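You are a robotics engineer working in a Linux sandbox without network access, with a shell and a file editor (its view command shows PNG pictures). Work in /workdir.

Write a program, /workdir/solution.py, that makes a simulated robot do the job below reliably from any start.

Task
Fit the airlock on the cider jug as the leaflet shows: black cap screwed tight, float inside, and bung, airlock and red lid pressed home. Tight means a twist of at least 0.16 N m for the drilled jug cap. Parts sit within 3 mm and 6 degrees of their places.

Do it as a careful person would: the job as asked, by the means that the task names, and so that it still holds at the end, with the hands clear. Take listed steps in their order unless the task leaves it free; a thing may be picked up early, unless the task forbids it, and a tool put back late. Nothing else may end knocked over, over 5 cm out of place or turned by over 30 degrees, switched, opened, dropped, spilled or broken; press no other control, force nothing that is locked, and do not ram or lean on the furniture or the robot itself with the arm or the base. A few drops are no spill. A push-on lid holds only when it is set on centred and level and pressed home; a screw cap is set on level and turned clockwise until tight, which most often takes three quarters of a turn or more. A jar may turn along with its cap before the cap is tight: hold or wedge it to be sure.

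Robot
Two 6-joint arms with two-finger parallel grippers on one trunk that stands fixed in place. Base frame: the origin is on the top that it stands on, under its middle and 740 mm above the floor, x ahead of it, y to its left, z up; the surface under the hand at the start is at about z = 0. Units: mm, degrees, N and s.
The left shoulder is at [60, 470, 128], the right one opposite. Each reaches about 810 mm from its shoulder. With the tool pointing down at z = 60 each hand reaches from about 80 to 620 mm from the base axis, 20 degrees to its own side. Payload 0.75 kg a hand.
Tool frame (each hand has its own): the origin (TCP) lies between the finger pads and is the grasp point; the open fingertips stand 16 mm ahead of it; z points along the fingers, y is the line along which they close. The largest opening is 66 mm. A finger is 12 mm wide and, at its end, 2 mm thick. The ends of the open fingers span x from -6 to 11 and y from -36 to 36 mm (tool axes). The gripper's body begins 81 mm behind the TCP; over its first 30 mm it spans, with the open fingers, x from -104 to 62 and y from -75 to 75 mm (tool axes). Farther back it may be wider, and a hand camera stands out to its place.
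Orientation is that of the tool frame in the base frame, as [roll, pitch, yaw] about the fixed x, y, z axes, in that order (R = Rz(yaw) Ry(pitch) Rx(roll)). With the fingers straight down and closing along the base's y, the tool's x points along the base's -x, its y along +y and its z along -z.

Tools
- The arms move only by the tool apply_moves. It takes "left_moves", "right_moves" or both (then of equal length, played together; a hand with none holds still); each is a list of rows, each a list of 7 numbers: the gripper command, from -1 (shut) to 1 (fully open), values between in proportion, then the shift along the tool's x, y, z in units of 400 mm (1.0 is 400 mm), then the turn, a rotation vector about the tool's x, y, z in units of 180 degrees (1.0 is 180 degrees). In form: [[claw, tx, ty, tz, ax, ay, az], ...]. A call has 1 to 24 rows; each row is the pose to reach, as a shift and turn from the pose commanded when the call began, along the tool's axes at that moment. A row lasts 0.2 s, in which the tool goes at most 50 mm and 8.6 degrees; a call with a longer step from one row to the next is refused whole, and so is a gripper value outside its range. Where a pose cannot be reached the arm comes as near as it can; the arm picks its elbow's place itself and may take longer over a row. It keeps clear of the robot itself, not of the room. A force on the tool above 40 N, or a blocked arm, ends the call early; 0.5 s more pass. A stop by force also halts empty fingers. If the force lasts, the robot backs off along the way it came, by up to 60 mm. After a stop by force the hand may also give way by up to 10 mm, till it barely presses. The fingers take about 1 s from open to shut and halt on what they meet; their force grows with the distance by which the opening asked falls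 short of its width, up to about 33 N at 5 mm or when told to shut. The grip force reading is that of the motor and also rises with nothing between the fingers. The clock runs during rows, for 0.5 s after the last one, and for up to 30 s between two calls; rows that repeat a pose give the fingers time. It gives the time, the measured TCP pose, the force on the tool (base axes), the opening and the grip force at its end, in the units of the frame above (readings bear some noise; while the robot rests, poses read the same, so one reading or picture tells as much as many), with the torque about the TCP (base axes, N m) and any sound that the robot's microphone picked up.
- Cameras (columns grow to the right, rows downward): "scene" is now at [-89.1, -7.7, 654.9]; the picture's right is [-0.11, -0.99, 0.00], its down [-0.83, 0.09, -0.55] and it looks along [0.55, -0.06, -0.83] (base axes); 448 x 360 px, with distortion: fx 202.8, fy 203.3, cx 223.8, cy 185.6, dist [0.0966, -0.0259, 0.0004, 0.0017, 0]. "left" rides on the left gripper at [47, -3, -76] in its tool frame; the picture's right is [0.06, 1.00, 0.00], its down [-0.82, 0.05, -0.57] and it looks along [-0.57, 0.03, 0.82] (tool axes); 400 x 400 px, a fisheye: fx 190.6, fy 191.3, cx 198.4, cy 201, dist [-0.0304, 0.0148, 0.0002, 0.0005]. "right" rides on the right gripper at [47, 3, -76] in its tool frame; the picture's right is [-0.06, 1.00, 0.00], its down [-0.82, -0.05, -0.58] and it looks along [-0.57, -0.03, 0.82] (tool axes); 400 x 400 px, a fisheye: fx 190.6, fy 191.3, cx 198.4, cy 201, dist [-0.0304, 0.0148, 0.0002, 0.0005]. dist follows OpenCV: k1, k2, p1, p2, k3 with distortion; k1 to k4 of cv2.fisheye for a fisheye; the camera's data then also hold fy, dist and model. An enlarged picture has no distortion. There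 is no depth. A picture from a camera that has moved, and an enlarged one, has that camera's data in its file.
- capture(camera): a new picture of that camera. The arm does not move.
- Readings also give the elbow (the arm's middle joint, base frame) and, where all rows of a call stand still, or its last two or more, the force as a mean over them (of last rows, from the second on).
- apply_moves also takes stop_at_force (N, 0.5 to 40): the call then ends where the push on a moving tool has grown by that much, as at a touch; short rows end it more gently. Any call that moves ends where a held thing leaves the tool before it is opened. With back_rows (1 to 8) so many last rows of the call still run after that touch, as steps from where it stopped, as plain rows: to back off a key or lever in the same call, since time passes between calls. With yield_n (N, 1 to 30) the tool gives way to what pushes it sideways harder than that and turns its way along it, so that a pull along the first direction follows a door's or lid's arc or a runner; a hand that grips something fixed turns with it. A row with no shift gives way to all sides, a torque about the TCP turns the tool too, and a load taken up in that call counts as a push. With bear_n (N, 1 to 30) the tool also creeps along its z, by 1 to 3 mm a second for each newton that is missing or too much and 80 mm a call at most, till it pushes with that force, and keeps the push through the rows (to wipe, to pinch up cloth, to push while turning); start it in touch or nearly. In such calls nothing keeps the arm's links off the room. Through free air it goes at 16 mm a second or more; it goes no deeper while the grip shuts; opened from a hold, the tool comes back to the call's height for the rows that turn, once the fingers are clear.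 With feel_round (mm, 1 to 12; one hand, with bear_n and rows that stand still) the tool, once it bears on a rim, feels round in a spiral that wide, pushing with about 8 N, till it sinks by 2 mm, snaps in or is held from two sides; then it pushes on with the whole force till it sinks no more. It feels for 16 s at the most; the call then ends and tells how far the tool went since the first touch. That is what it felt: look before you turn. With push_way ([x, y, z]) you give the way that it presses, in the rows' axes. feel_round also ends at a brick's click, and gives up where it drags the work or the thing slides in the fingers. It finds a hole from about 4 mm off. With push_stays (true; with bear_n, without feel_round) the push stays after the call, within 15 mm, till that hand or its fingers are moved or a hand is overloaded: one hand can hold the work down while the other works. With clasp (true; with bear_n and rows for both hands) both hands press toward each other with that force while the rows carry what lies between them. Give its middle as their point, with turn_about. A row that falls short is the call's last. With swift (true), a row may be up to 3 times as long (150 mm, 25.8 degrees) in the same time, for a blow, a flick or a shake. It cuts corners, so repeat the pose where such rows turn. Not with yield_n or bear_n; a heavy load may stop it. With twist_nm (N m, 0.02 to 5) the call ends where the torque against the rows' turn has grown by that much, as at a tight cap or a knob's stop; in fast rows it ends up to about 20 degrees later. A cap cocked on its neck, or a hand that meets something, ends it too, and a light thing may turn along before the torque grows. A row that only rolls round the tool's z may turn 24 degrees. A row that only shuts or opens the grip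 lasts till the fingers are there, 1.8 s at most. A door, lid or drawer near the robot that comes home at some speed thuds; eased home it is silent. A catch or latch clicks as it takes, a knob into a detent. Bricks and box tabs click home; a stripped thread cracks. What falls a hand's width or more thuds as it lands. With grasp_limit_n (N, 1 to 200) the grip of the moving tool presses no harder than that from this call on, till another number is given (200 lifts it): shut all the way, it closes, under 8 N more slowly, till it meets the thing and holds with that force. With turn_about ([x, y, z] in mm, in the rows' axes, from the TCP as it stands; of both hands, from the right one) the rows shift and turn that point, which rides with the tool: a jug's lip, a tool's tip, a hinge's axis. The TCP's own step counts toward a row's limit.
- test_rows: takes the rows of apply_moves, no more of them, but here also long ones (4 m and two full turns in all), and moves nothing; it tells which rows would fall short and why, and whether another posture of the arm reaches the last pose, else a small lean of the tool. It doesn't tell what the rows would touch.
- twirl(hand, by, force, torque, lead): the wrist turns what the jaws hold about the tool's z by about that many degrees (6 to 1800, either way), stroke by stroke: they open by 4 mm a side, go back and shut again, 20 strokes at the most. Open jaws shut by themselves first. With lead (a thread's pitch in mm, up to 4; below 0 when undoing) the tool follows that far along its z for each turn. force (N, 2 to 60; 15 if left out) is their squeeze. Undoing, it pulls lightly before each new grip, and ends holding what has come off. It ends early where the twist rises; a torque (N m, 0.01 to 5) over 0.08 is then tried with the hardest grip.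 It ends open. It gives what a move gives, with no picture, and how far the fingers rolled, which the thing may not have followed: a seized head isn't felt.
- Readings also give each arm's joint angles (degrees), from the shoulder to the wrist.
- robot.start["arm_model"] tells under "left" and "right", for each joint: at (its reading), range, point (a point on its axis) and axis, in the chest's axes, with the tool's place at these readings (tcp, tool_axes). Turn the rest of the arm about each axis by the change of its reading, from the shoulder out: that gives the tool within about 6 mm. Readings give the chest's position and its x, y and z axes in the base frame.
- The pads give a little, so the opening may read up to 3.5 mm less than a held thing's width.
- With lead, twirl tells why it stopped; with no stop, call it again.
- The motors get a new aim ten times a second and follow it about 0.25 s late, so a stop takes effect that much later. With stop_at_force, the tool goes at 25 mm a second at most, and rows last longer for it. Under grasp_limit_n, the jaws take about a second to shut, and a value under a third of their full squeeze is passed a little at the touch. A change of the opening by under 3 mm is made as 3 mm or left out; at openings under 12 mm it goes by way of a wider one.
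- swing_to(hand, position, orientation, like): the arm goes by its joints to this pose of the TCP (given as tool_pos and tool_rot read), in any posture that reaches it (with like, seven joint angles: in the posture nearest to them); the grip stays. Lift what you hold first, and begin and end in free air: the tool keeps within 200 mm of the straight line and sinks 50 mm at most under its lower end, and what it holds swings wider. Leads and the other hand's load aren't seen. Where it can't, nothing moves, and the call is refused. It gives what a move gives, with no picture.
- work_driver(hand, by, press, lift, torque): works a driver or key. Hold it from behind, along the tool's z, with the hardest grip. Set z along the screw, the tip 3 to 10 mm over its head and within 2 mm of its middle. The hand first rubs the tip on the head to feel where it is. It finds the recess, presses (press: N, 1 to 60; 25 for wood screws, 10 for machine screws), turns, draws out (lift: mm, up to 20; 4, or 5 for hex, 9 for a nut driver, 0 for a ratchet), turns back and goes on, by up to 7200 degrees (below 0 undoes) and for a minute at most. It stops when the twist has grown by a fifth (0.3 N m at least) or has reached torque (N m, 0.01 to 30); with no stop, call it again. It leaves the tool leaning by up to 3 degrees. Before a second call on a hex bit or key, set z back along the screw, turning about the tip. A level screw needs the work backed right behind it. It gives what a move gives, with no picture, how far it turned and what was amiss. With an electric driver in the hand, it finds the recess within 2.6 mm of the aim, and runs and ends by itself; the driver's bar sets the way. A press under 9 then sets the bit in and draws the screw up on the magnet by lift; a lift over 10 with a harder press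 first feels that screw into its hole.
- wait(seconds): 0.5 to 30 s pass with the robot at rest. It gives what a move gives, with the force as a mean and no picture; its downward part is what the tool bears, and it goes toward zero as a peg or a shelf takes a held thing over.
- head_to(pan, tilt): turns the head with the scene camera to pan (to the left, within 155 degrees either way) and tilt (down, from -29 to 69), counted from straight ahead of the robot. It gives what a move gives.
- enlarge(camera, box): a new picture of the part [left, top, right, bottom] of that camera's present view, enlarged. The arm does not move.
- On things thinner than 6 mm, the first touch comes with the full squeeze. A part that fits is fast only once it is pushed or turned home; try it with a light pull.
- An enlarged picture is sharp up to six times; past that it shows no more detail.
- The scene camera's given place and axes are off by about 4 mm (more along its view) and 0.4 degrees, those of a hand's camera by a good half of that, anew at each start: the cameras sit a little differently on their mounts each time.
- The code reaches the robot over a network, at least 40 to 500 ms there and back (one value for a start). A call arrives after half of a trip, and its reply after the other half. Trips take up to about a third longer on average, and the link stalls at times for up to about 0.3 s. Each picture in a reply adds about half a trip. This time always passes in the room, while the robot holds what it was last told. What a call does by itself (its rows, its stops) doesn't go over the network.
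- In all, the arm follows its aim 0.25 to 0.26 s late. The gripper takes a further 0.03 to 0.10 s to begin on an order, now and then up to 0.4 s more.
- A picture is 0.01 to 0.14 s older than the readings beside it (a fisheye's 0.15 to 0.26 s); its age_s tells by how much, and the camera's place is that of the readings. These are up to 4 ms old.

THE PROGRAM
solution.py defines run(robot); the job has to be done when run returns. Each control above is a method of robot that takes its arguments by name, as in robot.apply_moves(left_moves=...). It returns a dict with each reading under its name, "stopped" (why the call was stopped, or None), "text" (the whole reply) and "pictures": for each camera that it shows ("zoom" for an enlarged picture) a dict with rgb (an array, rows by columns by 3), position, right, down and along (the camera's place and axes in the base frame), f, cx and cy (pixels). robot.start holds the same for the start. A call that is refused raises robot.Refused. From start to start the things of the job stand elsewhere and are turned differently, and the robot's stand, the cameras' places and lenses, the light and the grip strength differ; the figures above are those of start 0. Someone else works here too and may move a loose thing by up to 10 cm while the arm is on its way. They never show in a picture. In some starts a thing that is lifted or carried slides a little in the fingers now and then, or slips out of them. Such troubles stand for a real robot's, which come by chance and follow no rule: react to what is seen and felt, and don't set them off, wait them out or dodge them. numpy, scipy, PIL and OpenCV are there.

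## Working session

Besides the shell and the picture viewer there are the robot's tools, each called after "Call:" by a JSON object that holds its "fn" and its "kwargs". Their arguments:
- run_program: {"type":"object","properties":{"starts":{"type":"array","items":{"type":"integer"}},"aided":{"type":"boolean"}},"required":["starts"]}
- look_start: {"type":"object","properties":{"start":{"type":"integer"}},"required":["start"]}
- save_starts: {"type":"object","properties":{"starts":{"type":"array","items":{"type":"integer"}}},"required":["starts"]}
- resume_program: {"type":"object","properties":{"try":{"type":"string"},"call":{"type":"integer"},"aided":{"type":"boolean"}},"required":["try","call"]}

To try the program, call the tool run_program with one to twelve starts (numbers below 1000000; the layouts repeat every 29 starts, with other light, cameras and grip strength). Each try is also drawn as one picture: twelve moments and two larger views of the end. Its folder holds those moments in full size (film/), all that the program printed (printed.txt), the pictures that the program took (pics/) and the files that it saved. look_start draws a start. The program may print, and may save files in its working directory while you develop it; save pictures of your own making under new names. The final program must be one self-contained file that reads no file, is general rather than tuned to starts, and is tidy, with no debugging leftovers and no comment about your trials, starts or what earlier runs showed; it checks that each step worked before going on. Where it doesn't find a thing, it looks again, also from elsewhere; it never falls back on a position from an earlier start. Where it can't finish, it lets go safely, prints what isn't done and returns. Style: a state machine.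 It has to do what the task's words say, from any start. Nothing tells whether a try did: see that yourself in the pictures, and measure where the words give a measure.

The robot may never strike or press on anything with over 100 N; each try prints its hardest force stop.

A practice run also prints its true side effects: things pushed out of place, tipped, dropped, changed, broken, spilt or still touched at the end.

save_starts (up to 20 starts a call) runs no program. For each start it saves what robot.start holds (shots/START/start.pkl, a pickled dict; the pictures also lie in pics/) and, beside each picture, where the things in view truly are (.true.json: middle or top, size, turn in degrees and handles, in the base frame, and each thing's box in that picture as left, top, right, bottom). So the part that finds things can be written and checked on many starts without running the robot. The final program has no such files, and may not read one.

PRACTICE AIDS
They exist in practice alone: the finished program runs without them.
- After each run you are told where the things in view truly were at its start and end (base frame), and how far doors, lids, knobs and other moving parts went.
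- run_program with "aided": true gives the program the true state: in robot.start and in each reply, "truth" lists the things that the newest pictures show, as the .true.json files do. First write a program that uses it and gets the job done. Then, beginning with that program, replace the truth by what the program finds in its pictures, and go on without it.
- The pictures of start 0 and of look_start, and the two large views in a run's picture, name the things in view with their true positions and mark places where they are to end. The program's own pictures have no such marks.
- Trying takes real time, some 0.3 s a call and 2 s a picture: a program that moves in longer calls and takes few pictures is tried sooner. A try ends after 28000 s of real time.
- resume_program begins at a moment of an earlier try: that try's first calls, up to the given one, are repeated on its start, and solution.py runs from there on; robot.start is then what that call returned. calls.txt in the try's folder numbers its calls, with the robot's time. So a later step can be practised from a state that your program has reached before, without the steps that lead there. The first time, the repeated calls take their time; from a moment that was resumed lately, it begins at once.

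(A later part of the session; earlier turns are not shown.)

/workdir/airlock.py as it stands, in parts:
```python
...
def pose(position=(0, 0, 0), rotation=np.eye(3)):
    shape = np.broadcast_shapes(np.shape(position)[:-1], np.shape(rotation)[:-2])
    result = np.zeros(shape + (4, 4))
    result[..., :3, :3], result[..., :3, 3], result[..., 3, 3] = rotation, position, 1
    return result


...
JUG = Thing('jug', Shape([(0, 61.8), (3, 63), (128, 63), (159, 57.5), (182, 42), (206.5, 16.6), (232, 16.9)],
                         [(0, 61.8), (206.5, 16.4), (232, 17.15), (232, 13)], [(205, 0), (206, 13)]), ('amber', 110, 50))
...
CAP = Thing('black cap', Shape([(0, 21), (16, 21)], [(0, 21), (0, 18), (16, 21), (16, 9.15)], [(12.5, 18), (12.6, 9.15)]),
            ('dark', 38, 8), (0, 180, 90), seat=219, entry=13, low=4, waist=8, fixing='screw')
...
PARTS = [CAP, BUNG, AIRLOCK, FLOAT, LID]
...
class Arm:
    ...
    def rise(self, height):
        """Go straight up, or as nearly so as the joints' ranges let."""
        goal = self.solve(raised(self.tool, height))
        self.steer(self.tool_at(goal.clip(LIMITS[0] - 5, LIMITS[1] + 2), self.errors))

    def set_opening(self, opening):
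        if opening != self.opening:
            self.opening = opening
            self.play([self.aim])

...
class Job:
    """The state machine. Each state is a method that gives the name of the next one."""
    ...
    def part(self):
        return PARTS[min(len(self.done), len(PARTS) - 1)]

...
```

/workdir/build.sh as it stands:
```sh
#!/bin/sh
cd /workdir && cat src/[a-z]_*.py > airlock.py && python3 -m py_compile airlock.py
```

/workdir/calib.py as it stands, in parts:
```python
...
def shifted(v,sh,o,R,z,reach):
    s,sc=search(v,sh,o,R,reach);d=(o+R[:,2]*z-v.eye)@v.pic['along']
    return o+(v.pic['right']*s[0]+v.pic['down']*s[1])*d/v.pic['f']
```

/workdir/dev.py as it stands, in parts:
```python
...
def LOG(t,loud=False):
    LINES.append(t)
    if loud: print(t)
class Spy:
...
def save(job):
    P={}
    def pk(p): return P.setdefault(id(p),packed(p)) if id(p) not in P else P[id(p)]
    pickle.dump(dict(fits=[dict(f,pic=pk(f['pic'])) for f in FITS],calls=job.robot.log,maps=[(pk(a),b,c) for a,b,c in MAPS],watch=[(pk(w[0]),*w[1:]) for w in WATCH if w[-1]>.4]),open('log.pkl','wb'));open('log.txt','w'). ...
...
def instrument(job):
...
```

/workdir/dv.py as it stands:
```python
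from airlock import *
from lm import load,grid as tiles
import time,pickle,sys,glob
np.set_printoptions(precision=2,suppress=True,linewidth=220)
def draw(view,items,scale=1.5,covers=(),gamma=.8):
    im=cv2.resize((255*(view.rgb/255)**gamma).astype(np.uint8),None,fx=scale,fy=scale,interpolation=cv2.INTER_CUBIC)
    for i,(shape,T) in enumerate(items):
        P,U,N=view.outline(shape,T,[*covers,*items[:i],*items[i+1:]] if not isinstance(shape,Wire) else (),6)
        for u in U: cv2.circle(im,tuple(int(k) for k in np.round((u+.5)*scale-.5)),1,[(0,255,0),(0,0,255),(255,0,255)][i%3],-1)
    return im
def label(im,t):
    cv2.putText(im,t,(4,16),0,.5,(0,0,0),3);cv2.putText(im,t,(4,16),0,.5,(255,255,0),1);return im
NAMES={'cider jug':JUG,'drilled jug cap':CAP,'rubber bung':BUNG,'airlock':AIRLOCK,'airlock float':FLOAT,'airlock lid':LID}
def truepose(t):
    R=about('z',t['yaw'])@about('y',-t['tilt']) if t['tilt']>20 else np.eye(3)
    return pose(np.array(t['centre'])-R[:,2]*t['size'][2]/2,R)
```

```bash
cd /workdir; cat src/d_arm.py src/e_room.py src/f_survey.py
```

```text
# ---------------------------------------------------------------- the arms

UPPER_ARM, CRANK, FOREARM, HAND = 305.9, 11.31, 300., 199.7
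WIDEST = 66.
# The six joints, from the shoulder out. The limits keep clear of a straight elbow and a straight wrist.
LIMITS = np.array([[-170, -100, 30, -170, 15, -170], [170, 66, 152, 170, 122, 170]])
EASY = np.array([[-120, -80, 55, -70, 35, -110], [120, 50, 135, 70, 105, 110]])
STIFFNESS = np.array([4.7, 4.7, 4.7, 1.4, 1.4, 1.4])   # N m for a degree
DRIFT = np.array([.003] * 3 + [.02] * 6)               # how far an arm's errors may change for each degree of posture


def forward(joints):
    """The tool pose and the elbow, seen from the shoulder."""
    pan, lift, bend, roll, pitch, twist = np.moveaxis(joints, -1, 0)
    elbow = about('z', pan) @ about('y', lift + CRANK) @ UP * UPPER_ARM
    forearm = about('z', pan) @ about('y', lift + bend)
    tool = forearm @ about('z', roll) @ about('y', pitch) @ about('z', twist)
    return pose(elbow + forearm @ UP * FOREARM + tool @ UP * HAND, tool), elbow


def inverse(tool):
    """The joints for a tool pose seen from the shoulder; out of reach, the elbow comes out straight."""
    x, y, z = np.moveaxis(tool[..., :3, 3] - tool[..., :3, 2] * HAND, -1, 0)
    bend = np.arccos(np.clip((x * x + y * y + z * z - UPPER_ARM ** 2 - FOREARM ** 2) / (2 * UPPER_ARM * FOREARM), -1, 1))
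    lift = np.arctan2(np.hypot(x, y), z) - np.arctan2(FOREARM * np.sin(bend), UPPER_ARM + FOREARM * np.cos(bend))
    pan = np.arctan2(y, x)
    wrist = about('y', -np.degrees(lift + bend)) @ about('z', -np.degrees(pan)) @ tool[..., :3, :3]
    joints = [pan, lift, bend, np.arctan2(wrist[..., 1, 2], wrist[..., 0, 2]),
              np.arccos(np.clip(wrist[..., 2, 2], -1, 1)), np.arctan2(wrist[..., 2, 1], -wrist[..., 2, 0])]
    return np.degrees(np.stack(joints, -1)) + [0, -CRANK, CRANK, 0, 0, 0]


def strain(joints):
    """Zero for an easy posture, one for each joint at its limit, endless beyond."""
    share = np.maximum((joints[..., None, :] - EASY) / (LIMITS - EASY), 0).max(-2)
    return np.where(share > 1, np.inf, share ** 2).sum(-1)


def command_for(joints, way=0):
    """The command at which the joints rest at a posture, or (way 1 or -1) just begin to move on from it.

    The lifting joints sag, and their friction makes a dead band; both grow with the reach.
    """
    lift, bend, roll, pitch = np.radians(joints[1:5])
    hand = HAND * (np.sin(lift + bend) * np.cos(pitch) + np.cos(lift + bend) * np.sin(pitch) * np.cos(roll))
    forearm, upper_arm = FOREARM * np.sin(lift + bend), UPPER_ARM * np.sin(lift + np.radians(CRANK))
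    lever = np.array([0, upper_arm + .7 * forearm + .3 * hand, forearm + .4 * hand, 0, 0, 0])
    sag, band = [.05, .25, .05, 0, 0, 0] + .0019 * lever, [.27, .13, .03, .15, .15, .15] + .00145 * np.abs(lever)
    return joints - sag + way * band


def paced(corners, step):
    """Postures through corners in rows of at most `step` mm, starting and ending gently."""
    corners = np.array(corners)
    dense = np.concatenate([np.linspace(a, b, 40, endpoint=False) for a, b in zip(corners, corners[1:])] + [corners[-1:]])
    tools = forward(dense)[0]
    moves = inv(tools[:-1]) @ tools[1:]
    rows = np.maximum(norm(moves[:, :3, 3], axis=1) / step, norm(turn_of(moves[:, :3, :3]), axis=1) / 7.5)
    length = np.r_[0, np.cumsum(rows)]
    paces = np.ones(int(length[-1]) + 2)
    paces[[0, -1]] = .5
    marks = np.cumsum(paces) / paces.sum() * length[-1]
    return np.column_stack([np.interp(marks, length, column) for column in dense.T])


class Arm:
    """One arm: it moves by joint postures, makes up for their friction and learns where it truly is."""

    def __init__(self, robot, side):
        self.robot, self.side = robot, side
        self.shoulder = np.array([60., 470. if side == 'left' else -470., 128.])
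        self.errors = np.zeros(9)      # of the six joints' readings and of the shoulder's place
        self.doubt = np.diag([1.5, 1, 1, 2.5, 2.5, 2.5, 2.5, 2.5, 2.5]) ** 2
        self.heard = ''                # the sounds during its moves
        self.read(robot.start)
        self.given_mount = inv(self.reading) @ camera_of(robot.start['pictures'][side])
        self.mount = None              # the camera's true pose on the hand, once it is measured
        self.aim, self.aim_known = command_for(self.joints), False
        self.learnt_at = None          # the posture in which the errors were last refined
        self.opening = WIDEST

    def read(self, reply):
        self.reply = reply
        self.heard += reply.get('heard') or ''
        position, angles, self.force, self.torque, self.gap = [
            np.array(reply[f'{self.side}_{key}']) for key in ('tool_pos', 'tool_rot', 'wrist_force', 'wrist_torque', 'opening')]
        self.reading = pose(position, Rotation.from_euler('xyz', angles, degrees=True).as_matrix())

    @property
    def joints(self):
        return inverse(pose(-self.shoulder) @ self.reading)

    @property
    def tool(self):
        return self.tool_at(self.joints, self.errors)

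    def tool_at(self, joints, errors):
        return pose(self.shoulder + errors[6:]) @ forward(joints + errors[:6])[0]

    def solve(self, tool):
        return inverse(pose(-self.shoulder - self.errors[6:]) @ tool) - self.errors[:6]

    def balls(self, joints, opening, load=()):
        """Centres and radii of balls that fill the arm and its load; the fingers come first."""
        fingers = [(3, way * (opening / 2 + .7 * r), z, r)
                   for z, r in ((11, 4), (0, 7), (-18, 12), (-42, 19)) for way in (-1, 1)]
        hand = np.array([*fingers, (0, -45, -85, 30), (0, 45, -85, 30), (0, 0, -110, 38), (42, 0, -95, 21),
                         (-72, 0, -105, 30), (0, 0, -155, 38), *load])
        tool, elbow = forward(joints + self.errors[:6])
        wrist = tool[..., :3, 3] - tool[..., :3, 2] * HAND
        links = np.stack([elbow + (wrist - elbow) * share for share in (0, .25, .5, .75, 1)], -2)
        return np.concatenate([put(tool, hand[:, :3]), links], -2) + self.shoulder, np.r_[hand[:, 3], [45] * 5]

    # moving

    def play(self, postures):
        """Send postures as rows. Tells whether they all ran."""
        for first in range(0, len(postures), 24):
            chunk = np.array(postures[first:first + 24])
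            steps = inv(forward(self.aim)[0]) @ forward(chunk)[0]
            claw = np.full(len(chunk), 2 * self.opening / WIDEST - 1)
            rows = np.c_[claw, steps[:, :3, 3] / 400, turn_of(steps[:, :3, :3]) / 180]
            self.read(self.robot.apply_moves(**{f'{self.side}_moves': rows.tolist()}))
            if self.reply['stopped']:
                self.aim, self.aim_known = command_for(self.joints) - self.giving(self.force), False
                return False
            self.aim = chunk[-1]
        return True

    def steer(self, goal):
        """One short move that aims the true tool at a goal, with the joints' dead band taken up."""
        wanted = self.solve(goal) - self.joints
        if np.abs(wanted).max() > 60 or np.any(np.abs(self.joints + wanted - LIMITS.mean(0)) > np.ptp(LIMITS, axis=0) / 2 + 6):
            raise Trouble('the place is out of reach')
        way = np.sign(wanted) * (np.abs(wanted) > .08)
        start = self.aim + way * np.maximum(way * (command_for(self.joints, way) - self.aim), 0)
        if not self.play(paced([start, start + wanted], 15)):
            raise Trouble('the hand was stopped')

    def settle(self, goal, within=.8):
        """Steer until the tool is near a goal or meets something. Where the joints stick and jump, less near will do."""
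        for slack in (0, 0, 0, 1.2, 1.2, 2, 2, 3):
            self.steer(goal)
            if norm((self.tool - goal)[:3, 3]) < within + slack or self.force[2] > 16:
                break

    def rise(self, height):
        """Go straight up, or as nearly so as the joints' ranges let."""
        goal = self.solve(raised(self.tool, height))
        self.steer(self.tool_at(goal.clip(LIMITS[0] - 5, LIMITS[1] + 2), self.errors))

    def set_opening(self, opening):
        if opening != self.opening:
            self.opening = opening
            self.play([self.aim])

    def confirm_aim(self):
        """After a stop, or at the start, the command is only roughly known: set it outright."""
        if not self.aim_known:
            tool = self.tool_at(self.aim, np.zeros(9))
            self.read(self.robot.swing_to(
                hand=self.side, position=tool[:3, 3].tolist(), like=self.reply[f'{self.side}_joint angles'],
                orientation=Rotation.from_matrix(tool[:3, :3]).as_euler('xyz', degrees=True).tolist()))
            self.aim_known = True

    def giving(self, force):
        """How far the soft joints give under a force on the tool."""
        tools = forward(self.joints + np.r_[np.zeros((1, 6)), .01 * np.eye(6)])[0][:, :3, 3]
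        return (tools[1:] - tools[0]) / np.radians(.01) / 1000 @ force / STIFFNESS

    def push(self, force):
        """One step toward pushing straight down with a force: no sideways push, which would tip the jug."""
        missing = force * UP - self.force
        missing = np.clip(missing - np.clip(missing, -1, 1) * [1.5, 1.5, 0], -9, 9) * [.6, .6, .9]
        aim = self.aim - self.giving(missing)
        self.play([(self.aim + aim) / 2, aim])

    def ease(self, force=0):
        """Stay in place, and push down with no more than a force."""
        self.play(paced([self.aim, command_for(self.joints) - self.giving(force * UP)], 15))

    # seeing

    def zoom(self, box):
        picture = self.robot.enlarge(camera=self.side, box=[int(edge) for edge in box])['pictures']['zoom']
        self.reading = camera_of(picture) @ inv(self.given_mount)
        return picture

    def measure_mount(self):
        """Find how the camera sits on the hand from where it shows the fingertips."""
        picture, fingers = self.zoom([120, 120, 280, 280]), fingertips(self.gap)
        view, camera = View(picture, self.given_mount), pose(self.given_mount[:3, 3])

        def model(numbers):
            return [(fingers, camera @ pose(numbers[:3], turn(numbers[3:])) @ inv(camera))]

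        shifts = grid(*[span(7, 1)] * 3)
        start = [*shifts[view.scan(fingers, pose(), shifts, 1).argmax()], 0, 0, 0]
        numbers, (quality,) = view.align(model, [2.5, 2.5, 2.5, .25, .25, .25], start)
        if quality > .5:
            self.mount = inv(model(numbers)[0][1]) @ self.given_mount

    def look(self, shape, where, margin):
        """A close view of a shape, with `margin` mm round it."""
        mount = self.given_mount if self.mount is None else self.mount
        whole = View(self.robot.start['pictures'][self.side], self.tool @ mount)
        return View(self.zoom(frame_round(whole, shape, where, margin)), self.tool @ mount)

    def learn(self, seen, expected, height):
        """Refine the arm's errors from a thing seen at one pose that should be at another.

        Gives the thing's pose as it is seen with the refined errors.
        """
        joints, in_hand = self.joints, inv(self.tool) @ seen

        def miss(errors):
            off = self.tool_at(joints, errors) @ in_hand - expected
            return np.r_[off[:3, 3] + height * off[:3, 2], np.degrees(off[:3, 2])]

        residual, noise = miss(self.errors), np.diag([4., 4, 2, 1, 1, 1]) ** 2
        slope = np.column_stack([(miss(self.errors + .01 * e) - residual) / .01 for e in np.eye(9)])
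        moved = 0 if self.learnt_at is None else norm(joints - self.learnt_at)
        self.doubt, self.learnt_at = self.doubt + np.diag(.1 ** 2 + (DRIFT * moved) ** 2), joints
        spread = slope @ self.doubt @ slope.T + noise
        surprise = np.maximum(residual ** 2 / np.diag(spread) / 4, 1)
        gain = self.doubt @ slope.T @ inv(spread + np.diag(np.diag(spread) * (surprise ** 2 - 1)))
        self.errors = self.errors - gain @ residual
        self.doubt = self.doubt - gain @ slope @ self.doubt
        return self.tool @ in_hand


def frame_round(view, shape, where, margin):
    """The box of a fisheye's view whose enlargement holds a shape with `margin` mm round it."""
    rings = np.concatenate([about('z', span(180, 30)) @ [r, 0, z] for z, r in shape.outer])
    points = put(inv(view.camera) @ where, rings)
    depths = points[:, 2:].clip(20)
    low = ((points[:, :2] - margin) / depths).min(0).clip(-1.25, .8)
    high = ((points[:, :2] + margin) / depths).max(0).clip(low + .2, 1.25)
    return view.pixels(put(view.camera, 100 * np.c_[[low, high], [1, 1]])).ravel()


# ---------------------------------------------------------------- the room

# Upright cylinders (x, y, radius, top): the camera's post and the feet of the arms.
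ROBOT = [(0, 0, 38, 800), (60, 470, 95, 30), (60, -470, 95, 30), (60, 470, 55, 170), (60, -470, 55, 170)]
UNSEEN = [(700, 0, 560, 265)]    # stands in for everything until the table has been looked at
MARGIN = 35.                     # kept from everything on the way


def cylinders_of(thing, where):
    if thing is JUG:
        return [(*where[:2, 3], 64, 212), (*where[:2, 3], 22, 232)]
    if thing is BLOCK:
        return [(*where[:2, 3], 37, 26), *[(x, y, 11, 26) for x, y, _ in put(where, grid([-26, 26], [-26, 26], [0]))]]
    heights = np.arange(thing.shape.top - 6, 0, -12)
    radii = np.interp(heights, *thing.shape.outer.T)
    rise = 6 * abs(where[2, 2]) + radii * np.sqrt(max(0, 1 - where[2, 2] ** 2))
    points = put(where, heights[:, None] * UP)
    return np.c_[points[:, :2], radii, points[:, 2] + rise].tolist()


def balls_of(part, held):
    heights = np.arange(6, part.shape.top, 20)
    return np.c_[put(held, heights[:, None] * UP), np.interp(heights, *part.shape.outer.T)].tolist()


def gaps(points, cylinders):
    """The distance from each point to the nearest cylinder."""
    x, y, radius, top = np.transpose(cylinders)
    aside, above = np.hypot(points[..., :1] - x, points[..., 1:2] - y) - radius, points[..., 2:] - top
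    return (np.hypot(aside.clip(0), above.clip(0)) + np.maximum(aside, above).clip(None, 0)).min(-1)


def clearance(arm, joints, cylinders, opening, load=()):
    """The least distance of the arm from the cylinders and the table, which the fingers may come near."""
    centres, radii = arm.balls(joints, opening, load)
    over_table = centres[..., 2] + 18 * (np.arange(len(radii)) < 8)
    return (np.minimum(gaps(centres, cylinders), over_table) - radii).min(-1)


def awkwardness(arm, tools, rise, cylinders, opening):
    """The cost of reaching tool poses from `rise` mm above them; endless where it can't be done."""
    low, high = arm.solve(tools), arm.solve(raised(tools, rise))
    cost = np.maximum(strain(low), strain(high)) + np.where(np.abs(high - low).max(-1) > 45, np.inf, 0)
    cost += .1 * (low[..., 3] / 90) ** 2
    able = np.isfinite(cost)
    room = np.minimum(*[clearance(arm, joints[able], cylinders, opening) for joints in (low, high)])
    cost[able] += np.where(room < 2, np.inf, (np.maximum(20 - room, 0) / 12) ** 2)
    return cost


def route(arm, goal, cylinders, load=()):
    """Postures from the arm's aim to a goal that keep the margin as well as may be."""
    random = np.random.default_rng(0)
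    opening = max(arm.opening, arm.gap)
    best = np.linspace(arm.aim, goal, 4)
    for spread in (0, 40, 25, 15, 8, 4):
        paths = np.tile(best, (60 if spread else 1, 1, 1))
        paths[1:, 1:3] += random.normal(size=(len(paths) - 1, 2, 6)).cumsum(1) * [.6, .6, .8, .5, .5, .3] * spread
        paths[:, 1:3] = paths[:, 1:3].clip(*LIMITS)
        samples = np.concatenate([np.linspace(paths[:, i], paths[:, i + 1], 10, axis=1) for i in range(3)], 1)
        room = clearance(arm, samples, cylinders, opening, load)
        tips = forward(samples)[0][..., :3, 3]
        lengths = norm(np.diff(tips, axis=1), axis=-1) + 2 * np.abs(np.diff(samples, axis=1)).max(-1)
        costs = (lengths * (1 + (np.maximum(MARGIN - room[:, 1:], 0) / 8) ** 2)).sum(1)
        best, room = paths[costs.argmin()], room[costs.argmin()]
        if not spread and room.min() > MARGIN:
            break
    if room.min() < min(room[0], room[-1], 15) - 8:
        raise Trouble('there is no clear way')
    return best


# ---------------------------------------------------------------- the survey of the table

CELL = 2.
XS, YS = np.arange(-120, 641, CELL), np.arange(-580, 581, CELL)


def stitched(tiles):
    """One view from enlarged pictures that were taken from one pose."""
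    f = np.mean([tile['f'] for tile in tiles])
    corners = np.array([(np.array(corner) - [tile['cx'], tile['cy']]) * f / tile['f']
                        for tile in tiles for corner in ((0, 0), tile['rgb'].shape[1::-1])])
    (left, top), (width, height) = corners.min(0), np.ptp(corners, axis=0).astype(int)
    rgb = np.zeros((height, width, 3), np.uint8)
    for tile in tiles:
        scale = f / tile['f']
        warp = np.array([[scale, 0, -left - scale * tile['cx']], [0, scale, -top - scale * tile['cy']]])
        cv2.warpAffine(tile['rgb'], warp, (int(width), int(height)), rgb, cv2.INTER_LINEAR, cv2.BORDER_TRANSPARENT)
    return View(dict(rgb=rgb, f=f, cx=-left, cy=-top), camera_of(tiles[0]))


def ramp(values, low, high):
    return np.clip((values - low) / (high - low), 0, 1)


def mean_over(image, width):
    return cv2.blur(image, (int(width / CELL) | 1,) * 2)


def mean_round(image, inner, outer):
    return (mean_over(image, outer) * outer ** 2 - mean_over(image, inner) * inner ** 2) / (outer ** 2 - inner ** 2)


def resting(thing, spot, tilt, yaw):
    """The pose of a thing that rests on the table with its middle over a spot."""
    rotation, shape = about('z', yaw) @ about('y', tilt), thing.shape
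    return pose([*spot[:2], shape.radius if tilt == 90 else shape.middle] - rotation[:, 2] * shape.middle, rotation)


def stances(thing, tilts):
    """The tilts and yaws at which a thing can rest."""
    return [(tilt, yaw) for tilt in tilts for yaw in range(0, 360 if tilt == 90 else 90 if thing is BLOCK else 1, 15)]


def stance_of(where):
    """The tilt and yaw of the resting pose that is nearest to a pose."""
    x, y, z = where[:3, 2]
    return (90, np.degrees(np.arctan2(y, x))) if abs(z) < .7 else (0 if z > 0 else 180, 0)


def middle_of(thing, where):
    return put(where, thing.shape.middle * UP)[0]


class Map:
    """The table from above as a view shows it, with colours told by how they differ from the wood's."""

    def __init__(self, view):
        self.view = view
        self.cells = grid(XS, YS, [0]).reshape(len(XS), len(YS), 3)
        pixels = view.pixels(self.cells)
        shown = view.shows(pixels)
        tone = np.log(view.sample(view.rgb, pixels) + np.float32(10))
        wooden = shown & (tone[..., 0] - tone[..., 2] > .15)
        tone -= np.median(tone[wooden], 0) if wooden.any() else 0
        light, blue, red = tone.mean(2), tone[..., 2] - tone[..., 0], tone[..., 0] - tone[..., 1]
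        self.colours = {name: likeness * shown for name, likeness in dict(
            wood=(1 - ramp(np.abs(blue), .2, .35)) * (1 - ramp(np.abs(red), .15, .25)) * ramp(light, -.8, -.5),
            pale=ramp(blue, .2, .38) * ramp(light, -.3, 0),
            dark=ramp(-light, .4, .7) * ramp(blue, -.3, 0),
            hole=ramp(-light, .5, 1.1),
            uneven=ramp(np.abs(light - mean_over(light, 30)), .06, .2),
            red=ramp(red, .05, .2) * ramp(2 * red + blue, .35, .6),
            amber=ramp(red, .12, .25) * (1 - ramp(red, .5, .7)) * ramp(-light, .25, .5)).items()}
        self.taken = np.zeros(shown.shape, np.uint8)   # cells that a known thing hides
        self.covers = []

    def behind(self, points):
        """The columns and rows of the cells that points hide, and how much larger things look there."""
        eye = self.view.eye
        stretch = eye[2] / np.maximum(eye[2] - points[:, 2:], 30)
        return (((eye + (points - eye) * stretch)[:, :2] - [XS[0], YS[0]]) / CELL)[:, ::-1], stretch[:, 0]

    def hidden_by(self, shape, where, margin):
        """The cells that a shape hides, with `margin` mm round it."""
        heights, hidden = np.linspace(0, shape.top, 30), np.zeros_like(self.taken)
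        cells, stretches = self.behind(put(where, heights[:, None] * UP))
        for cell, radius in zip(cells.astype(int).tolist(), (np.interp(heights, *shape.outer.T) + margin) * stretches / CELL):
            cv2.circle(hidden, cell, int(radius), 1, -1)
        return hidden

    def take(self, thing, where):
        """Note a thing, so that it isn't mistaken for another."""
        shape = Shape([(0, 46), (26, 46)], []) if thing is BLOCK else thing.shape
        self.covers += [] if thing is BLOCK else [(shape, where)]
        self.taken |= self.hidden_by(shape, where, 2)

    def spots(self, colour, width, height):
        """The likeliest places of a patch of colour that has wood round it, each with its likelihood."""
        patch, eye = self.colours[colour] * (1 - self.taken), self.view.eye
        wood = mean_round(np.maximum(self.colours['wood'], self.taken), 1.5 * width + 16, 1.5 * width + 50)
        score = (mean_over(patch, width) - mean_round(patch, 1.5 * width, 2.5 * width)) * ramp(wood, .2, .7)
        for _ in range(8):
            row, column = np.unravel_index(score.argmax(), score.shape)
            if score[row, column] > .15:
                yield score[row, column], eye + (self.cells[row, column] - eye) * (1 - height / eye[2])
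            cv2.circle(score, (int(column), int(row)), int((width + 10) / CELL), 0, -1)

    def fits(self, thing, spot, tilt):
        """Resting poses near a spot, each with the share of the thing's outline that lies on edges."""
        view, reach = self.view.cropped(spot, 2.2 * thing.mark[1] + 50), 6 + thing.mark[1] / 3
        shifts, yaws = grid(span(reach, reach / 8), span(reach, reach / 8), [0]), np.array(stances(thing, [tilt]))[:, 1]
        scores = np.array([view.scan(thing.shape, resting(thing, spot, tilt, yaw), shifts, reach / 8, self.covers)
                           for yaw in yaws])
        for best in np.argsort(-scores.max(1))[:4]:
            yaw, near = yaws[best], spot + shifts[scores[best].argmax()]

            def model(numbers):
                return [(thing.shape, resting(thing, near[:2] + numbers[:2], tilt, yaw + numbers[2]))]

            numbers, (quality,) = view.align(model, [6, 6, 8], covers=self.covers, widths=(3, 2, 1.5, 1, 1))
            yield model(numbers)[0][1], quality

    def looks(self, thing, where):
        """A score for a pose: the thing's colour should fill it, and a part should have wood round it."""
        axis = self.behind(put(where, np.linspace(.1, .9, 12)[:, None] * thing.shape.top * UP))[0]
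        score = .3 * View.sample(self.colours[thing.mark[0]].astype(np.float32), axis[None]).mean()
        if thing in PARTS:
            ring = self.hidden_by(thing.shape, where, 16) > self.hidden_by(thing.shape, where, 5)
            score -= 1.5 * max(0, .8 - np.maximum(self.colours['wood'], self.taken)[ring].sum() / (ring.sum() + 1))
        return score

    def find(self, thing, tilt, doubted, slack):
        """The pose of a thing that rests on the table at a tilt, away from the doubted spots; or None."""
        best, found = (1.1 if thing in PARTS else .8) - slack, None
        for likelihood, spot in self.spots(*thing.mark):
            for where, quality in self.fits(thing, spot, tilt):
                score = quality * (quality > .45) + .4 * likelihood + self.looks(thing, where)
                if score > best and all(norm(middle_of(thing, where) - other) > 18 for other in doubted):
                    best, found = score, where
            if best > 1.25:
                break
        return found

    def gained(self, colour, earlier, spot, reach):
        """How fully a colour has newly come to fill some patch near a spot, since an earlier map."""
        new = self.colours[colour] - cv2.dilate(earlier.colours[colour], np.ones((9, 9)))
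        return mean_over(new.clip(0), 40)[norm(self.cells - spot, axis=-1) < reach].max()

    def clutter(self):
        """Cylinders for the large things at the back of the table, which rise steeply from their near edge."""
        known = cv2.dilate(self.taken, np.ones((15, 15)))
        foreign = (mean_over((1 - self.colours['wood']) * (1 - known), 40) > .6).astype(np.uint8) * (XS[:, None] > 280)
        foreign |= known & cv2.morphologyEx(foreign, cv2.MORPH_CLOSE, np.ones((3, 111)))
        depth = (foreign.cumsum(0) * foreign * CELL)[::-1][::15, ::20]
        cells = self.cells[::-1][::15, ::20]
        return [(x, y, 28, min(265, 80 + 2.8 * deep)) for (x, y, _), deep in zip(cells[depth > 0], depth[depth > 0]) if deep < 150]
```

```bash
cd /workdir; sed -n 298,326p src/g_job.py; cat rep.sh; ls runs | tail -5
```

```text
        self.goal[:3, 3] = self.seat(self.part)[:3, 3]

    def sight_fitted(self, reach):
        """Find the part that has been set on the jug. Gives its tilt."""
        part = self.part
        seen = self.sight(part, IN_STACK[part], raised(self.seat(part), self.proud), reach)
        x, y, z = put(seen, part.shape.top * UP)[0]
        self.proud = z - part.shape.top - part.seat - self.level
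        self.where[JUG] = pose([x, y, self.level])
        return angle_between(seen[:3, 2], UP)

    def sight_load(self):
        """Find how the part sits in the fingers; it may have slid or swivelled between the pads."""
        arm, part = self.arm, self.part
        if not self.gripping():
            raise Trouble(f'the {part.name} is not in the fingers')
        view = arm.look(part.shape, arm.tool @ self.held, 12)
        squash = min(.99, (arm.gap + 1.7) / self.width) if part is BUNG else 1
        fits = []
        for reach, swivel in ((6, 0), (12, 0), (9, 15), (9, -15), (9, 30), (9, -30)):
            guess = arm.tool @ pose([3, 0, 9], about('y', swivel)) @ pose([-3, 0, -9]) @ self.held
            seen, quality = view.locate(part.shape, guess, (reach,) * 3, 5, squash=squash)
            fits.append((seen, quality - .1 * (swivel != 0)))
            if quality > .65:
                break
        seen, quality = max(fits, key=lambda fit: fit[1])
        self.askew = quality < .45
        if self.askew:
            raise Trouble(f'the {part.name} sits badly in the fingers')
for d in runs/$1*; do echo "== $d"; grep -h -E "^> (press|let_in|tamp|stop_over|put_down)|heard|^   proud|TROUBLE|MOVED|twists|stopped" $d/log.txt | sed -E 's/ q \[[^]]*\]//; s/ F \[[^]]*\]//; s/ t[0-9]+ gap [0-9.]+//; s/!! call [0-9]+ //; s/  +/ /g' | awk '/twists/{last=$0;next} {if(last){print last;last=""} print}' | cut -c1-100 | tr '\n' ';' | cut -c1-${2:-1300}; echo; done
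026_start201
026_start202
026_start203
026_start204
026_start205
```

```bash
cd /workdir; cat > exp_slip.py <<'EOF'
import sys; sys.path.insert(0,'/workdir')
from dev import *
def run(robot):
    job=Job(Spy(robot));SPY[0]=job.robot
    instrument(job)
    rnd=np.random.default_rng(int(abs(robot.start['left_tool_pos'][0])*10)+SEED)
    dropped=set();state=[None];chosen=[p for p in PARTS if rnd.random()<.6]
    LOG('   chosen '+str([p.name for p in chosen]),True)
    _set=Job.set_on;_load=Job.sight_load;_survey=Job.survey;shifted=[0]
    def set_on(s):
        state[0]='set_on'
        try: return _set(s)
        finally: state[0]=None
    def sight_load(s):
        if state[0]=='set_on' and s.part not in dropped and s.part in chosen:
            dropped.add(s.part);a=s.arm
            a.set_opening(s.wide);a.rise(s.clear+10);a.set_opening(0)
            LOG(f'   DROPPED {s.part.name} at jug',True)
        return _load(s)
    def survey(s):
        r=_survey(s)
        if not shifted[0]:
            shifted[0]=1
            for t in (JUG,CAP):
                a=rnd.uniform(0,6.28);d=np.r_[np.cos(a),np.sin(a),0]*rnd.uniform(26,36)
                if t in s.where:
                    s.where[t]=pose(d)@s.where[t];s.surveyed[t]=s.where[t]
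                    LOG(f'   SHIFTED {t.name} {d.round()}',True)
        return r
    Job.set_on=set_on;Job.sight_load=sight_load
    if SHIFTING: Job.survey=survey
    try: job.run()
    finally: save(job)
SEED=2;SHIFTING=False
EOF
cp exp_slip.py solution.py; ./build.sh
```

```text
(no output)
```

Call:
{"fn": "run_program", "kwargs": {"starts": [206,207,208,209,210,211], "aided": true}}

```text
start 206: the program ran to its end; ended at 595 s after 319 calls; force stops 0; side effects: none; picture: runs/027_start206/film.png
truly, at the start (base frame, mm): cider jug middle [460.0, 28.0, 116.0], turned -165.0 degrees; airlock float middle [198.0, 63.0, 18.0], turned -62.0 degrees; drilled jug cap middle [272.0, 374.0, 8.0], turned -114.0 degrees; rubber bung middle [160.0, 127.0, 13.0], turned 56.0 degrees; airlock middle [142.0, -1.0, 18.0], turned 180.0 degrees; airlock lid middle [415.0, -277.0, 7.0], turned -111.0 degrees; leaflet middle [603.0, 442.0, 133.0], turned -98.0 degrees; scrumpy bottle middle [670.0, -550.0, 125.0], turned -101.0 degrees
truly, at the end (base frame, mm): cider jug middle [460.0, 28.0, 116.0], turned -165.0 degrees; airlock float middle [198.0, 63.0, 18.0], turned -62.0 degrees; drilled jug cap middle [453.0, 30.0, 233.0], turned -61.0 degrees; rubber bung middle [160.0, 127.0, 13.0], turned 56.0 degrees; airlock middle [142.0, -1.0, 18.0], turned 180.0 degrees; airlock lid middle [415.0, -277.0, 7.0], turned -111.0 degrees
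   chosen ['black cap', 'bung', 'airlock', 'float', 'red lid']
   DROPPED black cap at jug
set_on: the black cap is not in the fingers
retake: the black cap is not where it was
retake: the black cap is not where it was
retake: the black cap is not where it was
retake: the black cap is not where it was
retake: the black cap is not where it was
retake: the black cap is not where it was
retake: the black cap is not where it was
retake: the black cap is not where it was
retake: the black cap is not where it was
retake: the black cap is not where it was
Not fitted: black cap, bung, airlock, float, red lid.

start 207: the program ran to its end; ended at 729 s after 475 calls; force stops 0; side effects: none; picture: runs/027_start207/film.png
truly, at the start (base frame, mm): cider jug middle [441.0, -160.0, 116.0], turned -167.0 degrees; airlock float middle [219.0, -400.0, 18.0], turned 158.0 degrees; drilled jug cap middle [433.0, 55.0, 8.0], turned 30.0 degrees; rubber bung middle [182.0, 294.0, 13.0], turned 81.0 degrees; airlock middle [249.0, 6.0, 18.0], turned -149.0 degrees; airlock lid middle [344.0, -305.0, 7.0], turned -74.0 degrees; airlock block middle [250.0, -170.0, 13.0], turned -90.0 degrees
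truly, at the end (base frame, mm): cider jug middle [442.0, -162.0, 116.0], turned 178.0 degrees; airlock float middle [440.0, -161.0, 301.0], turned 57.0 degrees; drilled jug cap middle [442.0, -162.0, 227.0], turned 73.0 degrees; rubber bung middle [442.0, -162.0, 238.0], turned -53.0 degrees; airlock middle [442.0, -162.0, 282.0], turned 137.0 degrees; airlock lid middle [442.0, -162.0, 326.0], turned -123.0 degrees
   chosen ['black cap', 'airlock', 'float']
   DROPPED black cap at jug
set_on: the black cap is not in the fingers
   DROPPED airlock at jug
set_on: the airlock is not in the fingers
   DROPPED float at jug
set_on: the float is not in the fingers
The airlock is fitted.

start 208: the program ran to its end; ended at 1049 s after 582 calls; force stops 0; side effects: none; picture: runs/027_start208/film.png
truly, at the start (base frame, mm): cider jug middle [330.0, -114.0, 116.0], turned -161.0 degrees; airlock float middle [386.0, -265.0, 18.0], turned 150.0 degrees; drilled jug cap middle [301.0, 79.0, 8.0], turned -154.0 degrees; rubber bung middle [447.0, 92.0, 13.0], turned -125.0 degrees; airlock middle [334.0, -287.0, 18.0], turned 87.0 degrees; airlock lid middle [457.0, -298.0, 7.0], turned -6.0 degrees; airlock block middle [250.0, -270.0, 13.0], turned -90.0 degrees
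truly, at the end (base frame, mm): cider jug middle [331.0, -114.0, 116.0], turned -161.0 degrees; drilled jug cap middle [331.0, -114.0, 227.0], turned -85.0 degrees; rubber bung middle [331.0, -114.0, 238.0], turned 139.0 degrees; airlock middle [331.0, -114.0, 282.0], turned -134.0 degrees; airlock lid middle [331.0, -114.0, 326.0], turned 62.0 degrees
   chosen ['black cap', 'bung', 'float', 'red lid']
   DROPPED black cap at jug
set_on: the black cap is not in the fingers
   DROPPED bung at jug
set_on: the bung is not in the fingers
pick: the bung is not where it was
pick: the bung is not where it was
   DROPPED float at jug
set_on: the float is not in the fingers
   DROPPED red lid at jug
set_on: the red lid is not in the fingers
The airlock is fitted.

start 209: the program ran to its end; ended at 649 s after 421 calls; force stops 0; side effects: none; picture: runs/027_start209/film.png
truly, at the start (base frame, mm): cider jug middle [359.0, 108.0, 116.0], turned -147.0 degrees; airlock float middle [163.0, 33.0, 18.0], turned 67.0 degrees; drilled jug cap middle [271.0, 317.0, 8.0], turned -45.0 degrees; rubber bung middle [336.0, 401.0, 13.0], turned -17.0 degrees; airlock middle [92.0, -250.0, 18.0], turned -145.0 degrees; airlock lid middle [357.0, -51.0, 7.0], turned -104.0 degrees; airlock block middle [250.0, -120.0, 13.0], turned -90.0 degrees; leaflet middle [607.0, 445.0, 133.0], turned -100.0 degrees
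truly, at the end (base frame, mm): cider jug middle [364.0, 108.0, 116.0], turned -151.0 degrees; airlock float middle [364.0, 108.0, 301.0], turned 144.0 degrees; drilled jug cap middle [364.0, 108.0, 227.0], turned -89.0 degrees; rubber bung middle [364.0, 108.0, 238.0], turned 17.0 degrees; airlock middle [364.0, 108.0, 282.0], turned -82.0 degrees; airlock lid middle [364.0, 108.0, 326.0], turned -152.0 degrees
   chosen ['bung', 'airlock', 'float']
   DROPPED bung at jug
set_on: the bung is not in the fingers
   DROPPED airlock at jug
set_on: the airlock is not in the fingers
   DROPPED float at jug
set_on: the float is not in the fingers
   MOVED c353 airlock lid [357.0, -51.0, 7.0]->[308.0, -10.0, 7.0]
pick: the red lid is not where it was
The airlock is fitted.

start 210: the program ran to its end; ended at 686 s after 515 calls; force stops 0; side effects: none; picture: runs/027_start210/film.png
truly, at the start (base frame, mm): cider jug middle [363.0, 101.0, 116.0], turned -25.0 degrees; airlock float middle [240.0, 97.0, 18.0], turned -143.0 degrees; drilled jug cap middle [186.0, 290.0, 8.0], turned 66.0 degrees; rubber bung middle [106.0, 289.0, 13.0], turned -78.0 degrees; airlock middle [146.0, 138.0, 18.0], turned -121.0 degrees; airlock lid middle [144.0, 7.0, 7.0], turned 67.0 degrees; leaflet middle [549.0, 419.0, 133.0], turned -88.0 degrees; scrumpy bottle middle [670.0, -500.0, 125.0], turned -101.0 degrees
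truly, at the end (base frame, mm): cider jug middle [364.0, 101.0, 116.0], turned -35.0 degrees; airlock float middle [363.0, 100.0, 301.0], turned 158.0 degrees; drilled jug cap middle [364.0, 101.0, 227.0], turned -167.0 degrees; rubber bung middle [364.0, 101.0, 238.0], turned 48.0 degrees; airlock middle [364.0, 101.0, 282.0], turned 94.0 degrees; airlock lid middle [364.0, 101.0, 326.0], turned 135.0 degrees; leaflet middle [549.0, 419.0, 133.0], turned -88.0 degrees
   chosen ['black cap', 'bung']
   DROPPED black cap at jug
set_on: the black cap is not in the fingers
   DROPPED bung at jug
set_on: the bung is not in the fingers
plan: no hand can bring the bung to the jug
plan: no hand can bring the bung to the jug
plan: no hand can bring the bung to the jug
plan: no hand can bring the bung to the jug
The airlock is fitted.

start 211: the program ran to its end; ended at 745 s after 464 calls; force stops 0; side effects: none; picture: runs/027_start211/film.png
truly, at the start (base frame, mm): cider jug middle [356.0, -164.0, 116.0], turned 41.0 degrees; airlock float middle [127.0, -96.0, 18.0], turned 36.0 degrees; drilled jug cap middle [262.0, 139.0, 8.0], turned -102.0 degrees; rubber bung middle [84.0, 174.0, 13.0], turned 103.0 degrees; airlock middle [168.0, 50.0, 18.0], turned -134.0 degrees; airlock lid middle [90.0, -228.0, 7.0], turned -50.0 degrees; airlock block middle [200.0, -70.0, 13.0], turned -90.0 degrees
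truly, at the end (base frame, mm): cider jug middle [356.0, -164.0, 116.0], turned 41.0 degrees; airlock float middle [127.0, -96.0, 18.0], turned 36.0 degrees; drilled jug cap middle [356.0, -164.0, 227.0], turned -105.0 degrees; rubber bung middle [359.0, -162.0, 244.0], turned 22.0 degrees; airlock middle [168.0, 50.0, 18.0], turned -134.0 degrees; airlock lid middle [90.0, -228.0, 7.0], turned -50.0 degrees
   chosen ['bung', 'float']
   DROPPED bung at jug
set_on: the bung is not in the fingers
retake: the bung is not where it was
pick: the bung is not where it was
retake: the bung is not where it was
pick: the bung is not where it was
pick: the bung is not where it was
retake: the bung is not where it was
pick: the bung is not where it was
pick: the bung is not where it was
Not fitted: bung, airlock, float, red lid.
```

```bash
cd /workdir; grep -n -E "^>|TROUBLE|fit#|DROPPED" runs/027_start206/log.txt | sed -n 10,45p | cut -c1-170; echo; grep -n -E "^>|TROUBLE|fit#|DROPPED" runs/027_start211/log.txt | grep -A40 DROPPED | cut -c1-170; cat fits.py
```

```text
18:   fit#6 c14 black cap q=0.85 shift [-14.1  -1.2   1.5] tilt [ 2.5  0.2 -0.1]
19:   fit#7 c14 black cap q=0.85 shift [-0. -0. -0.] tilt [ 0.1 -0.  -0. ]
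20:   fit#8 c14 black cap q=0.57 shift [-0.  -0.1 -0.1] tilt [-0.2 -0.   0. ]
21:   fit#9 c17 black cap q=0.87 shift [ 0.4 -0.6 -0.5] tilt [ 0.2 -0.1 -0. ]
22:   fit#10 c23 black cap q=0.97 shift [-0.1  0.3 -0.1] tilt [ 0.  -0.2  0. ]
23:> carry      cap l c23 t28 gap 41.2 F [-1.2  0.  -5.1] q [  6.  -3. 136. -37.  74. 136.]
24:   fit#11 c25 black cap q=0.96 shift [-0.1  0.1  0. ] tilt [ 0.1 -0.  -0. ]
25:   fit#12 c26 neck q=0.80 shift [-1.2  3.7  1.2] tilt [-0.9 -0.8 -0. ]
26:> set_on     cap l c26 t34 gap 41.2 F [-8.4 10.1 -7. ] q [-49.  25.  53.   8.  65. -10.] off [ 1.1 -0.3 44.7]
27:   fit#13 c28 neck q=0.73 shift [ 0.1  0.2 -1.1] tilt [-0.4  0.3 -0. ]
28:   DROPPED black cap at jug
29:   TROUBLE set_on c36: Trouble('the black cap is not in the fingers')
30:> back_off   cap l c36 t45 gap 0.0 F [-10.   11.8  -8.1] q [-50.  26.  50.   8.  67. -10.] off [-0.9 -2.5 52. ]
31:> survey     cap l c38 t47 gap 0.0 F [-10.6  12.5  -8.6] q [-50.  29.  40.   8.  75.  -9.]
47:> retake     cap l c61 t95 gap 0.0 F [ 3.6 -0.4  5.2] q [ 29. -35.  95.   0. 105.  -1.]
48:   fit#14 c63 black cap q=0.34 shift [-4.8 -0.6 -2.4] tilt [-1.1  1.4 -0. ]
49:   fit#15 c64 black cap q=0.40 shift [-5.3  1.4 -1.7] tilt [ 0.6  0.6 -0. ]
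50:   TROUBLE retake c64: Trouble('the black cap is not where it was')
51:> back_off   cap l c64 t100 gap 62.2 F [-8.1 10.  -5.4] q [-50.  24.  57.   8.  63. -11.]
52:> survey     cap l c66 t103 gap 62.2 F [-9.5 11.2 -8.3] q [-50.  25.  48.   8.  69. -10.]
68:> retake     cap l c89 t151 gap 62.2 F [ 4.1 -0.8  4.6] q [ 29. -35.  95.   0. 105.  -0.]
69:   fit#16 c91 black cap q=0.34 shift [-5.4  1.1 -2.4] tilt [-0.2  0.4 -0. ]
70:   fit#17 c92 black cap q=0.40 shift [-5.3  2.7 -2.1] tilt [-0.4  0.2 -0. ]
71:   TROUBLE retake c92: Trouble('the black cap is not where it was')
72:> back_off   cap l c92 t155 gap 62.2 F [-8.  10.7 -5.2] q [-50.  24.  56.   8.  63. -10.]
73:> survey     cap l c94 t158 gap 62.2 F [-9.3 10.5 -6.6] q [-50.  26.  48.   8.  70. -10.]
89:> retake     cap l c117 t206 gap 62.2 F [2.3 0.5 4.9] q [ 30. -35.  95.   0. 105.  -0.]
90:   fit#18 c119 black cap q=0.34 shift [-5.6  0.1 -2.7] tilt [ 0.  -0.5 -0. ]
91:   fit#19 c120 black cap q=0.40 shift [-5.1  2.3 -1.6] tilt [-1.7  1.5 -0. ]
92:   TROUBLE retake c120: Trouble('the black cap is not where it was')
93:> back_off   cap l c120 t211 gap 62.2 F [-8.1  9.7 -5. ] q [-50.  24.  56.   9.  63. -11.]
94:> survey     cap l c122 t214 gap 62.2 F [-8.7 10.6 -7.9] q [-50.  25.  49.   8.  69. -10.]
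110:> retake     cap l c145 t263 gap 62.2 F [1.4 0.  3.9] q [ 30. -35.  95.  -0. 105.  -0.]
111:   fit#20 c147 black cap q=0.34 shift [-4.7  0.3 -2.6] tilt [-1.4  2.  -0.1]
112:   fit#21 c148 black cap q=0.40 shift [-4.8  1.9 -1.8] tilt [-0.1  0.2 -0. ]
113:   TROUBLE retake c148: Trouble('the black cap is not where it was')

71:   DROPPED bung at jug
72:   TROUBLE set_on c164: Trouble('the bung is not in the fingers')
73:> back_off  bung r c164 t222 gap 0.0 F [-4.1 -1.4 -2.9] q [ 44. -12.  97.   3.  58.  -7.] off [-0.2 -3.1 54.6]
74:> survey    bung r c166 t224 gap 0.0 F [-5.4 -3.3 -5.6] q [ 43. -11.  90.   3.  64.  -7.]
92:> retake    bung r c192 t294 gap 0.0 F [3.1 0.1 4.1] q [-30. -34.  95.  -0. 105.  -0.]
93:   fit#33 c194 bung q=0.25 shift [ 0.4  2.1 -6.7] tilt [-1.6  1.1 -0. ]
94:   fit#34 c195 bung q=0.34 shift [ 0.2  0.7 -6.4] tilt [-0.3  0.2 -0. ]
95:   TROUBLE retake c195: Trouble('the bung is not where it was')
96:> back_off  bung r c195 t298 gap 47.3 F [-2.5 -6.7 -3.8] q [ 59.  -5.  93. -34.  70.  56.]
97:> survey    bung r c197 t302 gap 47.3 F [-3.6 -4.9 -5.3] q [ 59.  -5.  88. -33.  74.  53.]
105:> plan      bung r c205 t307 gap 47.3 F [2.9 0.1 4. ] q [-31. -35.  95.   0. 105.  -1.]
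106:> pick      bung r c205 t307 gap 47.3 F [2.9 0.1 4. ] q [-31. -35.  95.   0. 105.  -1.]
110:   fit#35 c213 bung q=0.13 shift [-20.2   7.6  -2.5] tilt [0.2 0.2 0.3]
111:   fit#36 c213 bung q=0.31 shift [-18.1   4.7  -0.3] tilt [-6.4  8.9  0. ]
112:   fit#37 c213 bung q=0.31 shift [-17.1   3.5 -12.7] tilt [ 6.4 -9.  -0. ]
113:   fit#38 c213 bung q=0.31 shift [-16.2   2.5   7.1] tilt [ 2.2 -2.4  0.2]
114:   fit#39 c213 bung q=0.32 shift [-24.7  12.1 -15.4] tilt [ 12.9 -10.2   0.6]
115:   fit#40 c213 bung q=0.32 shift [-20.    6.9 -11. ] tilt [-13.8  11.2  -0.3]
116:   fit#41 c213 bung q=0.31 shift [-17.8   4.3   1.9] tilt [-2.6  2.8 -0.1]
117:   fit#42 c213 bung q=0.33 shift [-1.2  1.3 -1.4] tilt [-0.6  0.7  0.2]
118:   fit#43 c213 bung q=0.32 shift [-0.4  0.4  0.9] tilt [ 0.6 -0.7 -0.3]
119:   fit#44 c214 bung q=0.25 shift [-38.3 -11.7 -12.9] tilt [-0.  -0.   0.1]
120:   fit#45 c214 bung q=0.44 shift [-36.9  -5.   17.9] tilt [13.3  8.3 12.6]
121:   fit#46 c214 bung q=0.48 shift [-47.  -10.3  16.6] tilt [-11.8  -6.2  12.5]
122:   fit#47 c214 bung q=0.44 shift [-38.1  -1.1   0.2] tilt [ 1.7 -0.6 12.4]
123:   fit#48 c214 bung q=0.48 shift [-43.4   5.7 -18.5] tilt [ 11.1   2.3 -11.4]
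124:   fit#49 c214 bung q=0.57 shift [-39.1  -7.4  22.4] tilt [ -1.7   0.7 -12.8]
125:   fit#50 c214 bung q=0.59 shift [-43.8  -7.3  12.2] tilt [ 12.    6.3 -12.7]
126:   fit#51 c214 bung q=0.62 shift [-0.8 -0.3 -0.6] tilt [ 0.1  0.1 -0.1]
127:   fit#52 c214 bung q=0.48 shift [-2.6 -1.1 -1. ] tilt [-0.  -0.   0.1]
128:   TROUBLE pick c214: Trouble('the bung is not where it was')
129:> back_off  bung r c214 t332 gap 47.3 F [-10.3  -5.8   0.3] q [  29.   39.   62.   -9.   65. -101.]
130:> survey    bung r c218 t345 gap 47.3 F [-13.7  -6.9  -5.6] q [  29.   41.   34.   -8.   92. -105.]
148:> retake    bung r c244 t418 gap 47.3 F [ 3.8 -0.9  4.8] q [-30. -35.  95.   0. 105.  -0.]
149:   fit#53 c246 bung q=0.30 shift [-2.4  5.  -6.3] tilt [-3.6  6.2 -0.4]
150:   fit#54 c247 bung q=0.34 shift [-7.1  3.5 -5.5] tilt [-0.8  1.3 -0. ]
151:   TROUBLE retake c247: Trouble('the bung is not where it was')
152:> back_off  bung r c247 t422 gap 47.3 F [-3.8 -6.6 -3.9] q [ 57.  -5.  93. -33.  69.  54.]
153:> survey    bung r c249 t426 gap 47.3 F [-4.1 -5.2 -5.2] q [ 57.  -5.  87. -32.  73.  51.]
160:> plan      bung r c257 t430 gap 47.3 F [ 3.2 -1.4  4.7] q [-29. -34.  95.  -0. 105.   1.]
161:> pick      bung r c257 t430 gap 47.3 F [ 3.2 -1.4  4.7] q [-29. -34.  95.  -0. 105.   1.]
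from dv import *
SH={t.name:t.shape for t in [JUG,*PARTS]};SH['neck']=IN_STACK[JUG];SH['crown']=IN_STACK[FLOAT]
def show(run,idx=None,cols=5,scale=.95,out='pics/m.png'):
    F=load(run)['fits'];ims=[]
    for i in (idx if idx is not None else range(len(F))):
        f=F[i];v=View(f['pic'],f['camera'])
        ims.append(label(draw(v,[(SH[f['name']],f['T'])] if f['name'] in SH else [],scale,[(SH[a],b) for a,b in f['covers']]),f"#{i} c{f['n']} {f['name']} {f['q']:.2f}"))
    tiles(ims,cols,out)
if __name__=='__main__':
    show(sys.argv[1],eval(sys.argv[2]) if len(sys.argv)>2 else None,*[eval(a) for a in sys.argv[3:]])
```

```bash
cd /workdir; python3 fits.py runs/027_start206 "[14,15]" 2 1.2; cp pics/m.png pics/m1.png; python3 fits.py runs/027_start211 "[33,34,35,44]" 4 1; python3 - <<'EOF'
import cv2,numpy as np
a=cv2.imread('/workdir/pics/m1.png');b=cv2.imread('/workdir/pics/m.png')
w=max(a.shape[1],b.shape[1])
f=lambda i:np.pad(i,((0,0),(0,w-i.shape[1]),(0,0)))
cv2.imwrite('/workdir/pics/m.png',np.vstack([f(a),f(b)]))
EOF
```

```text
(no output)
```

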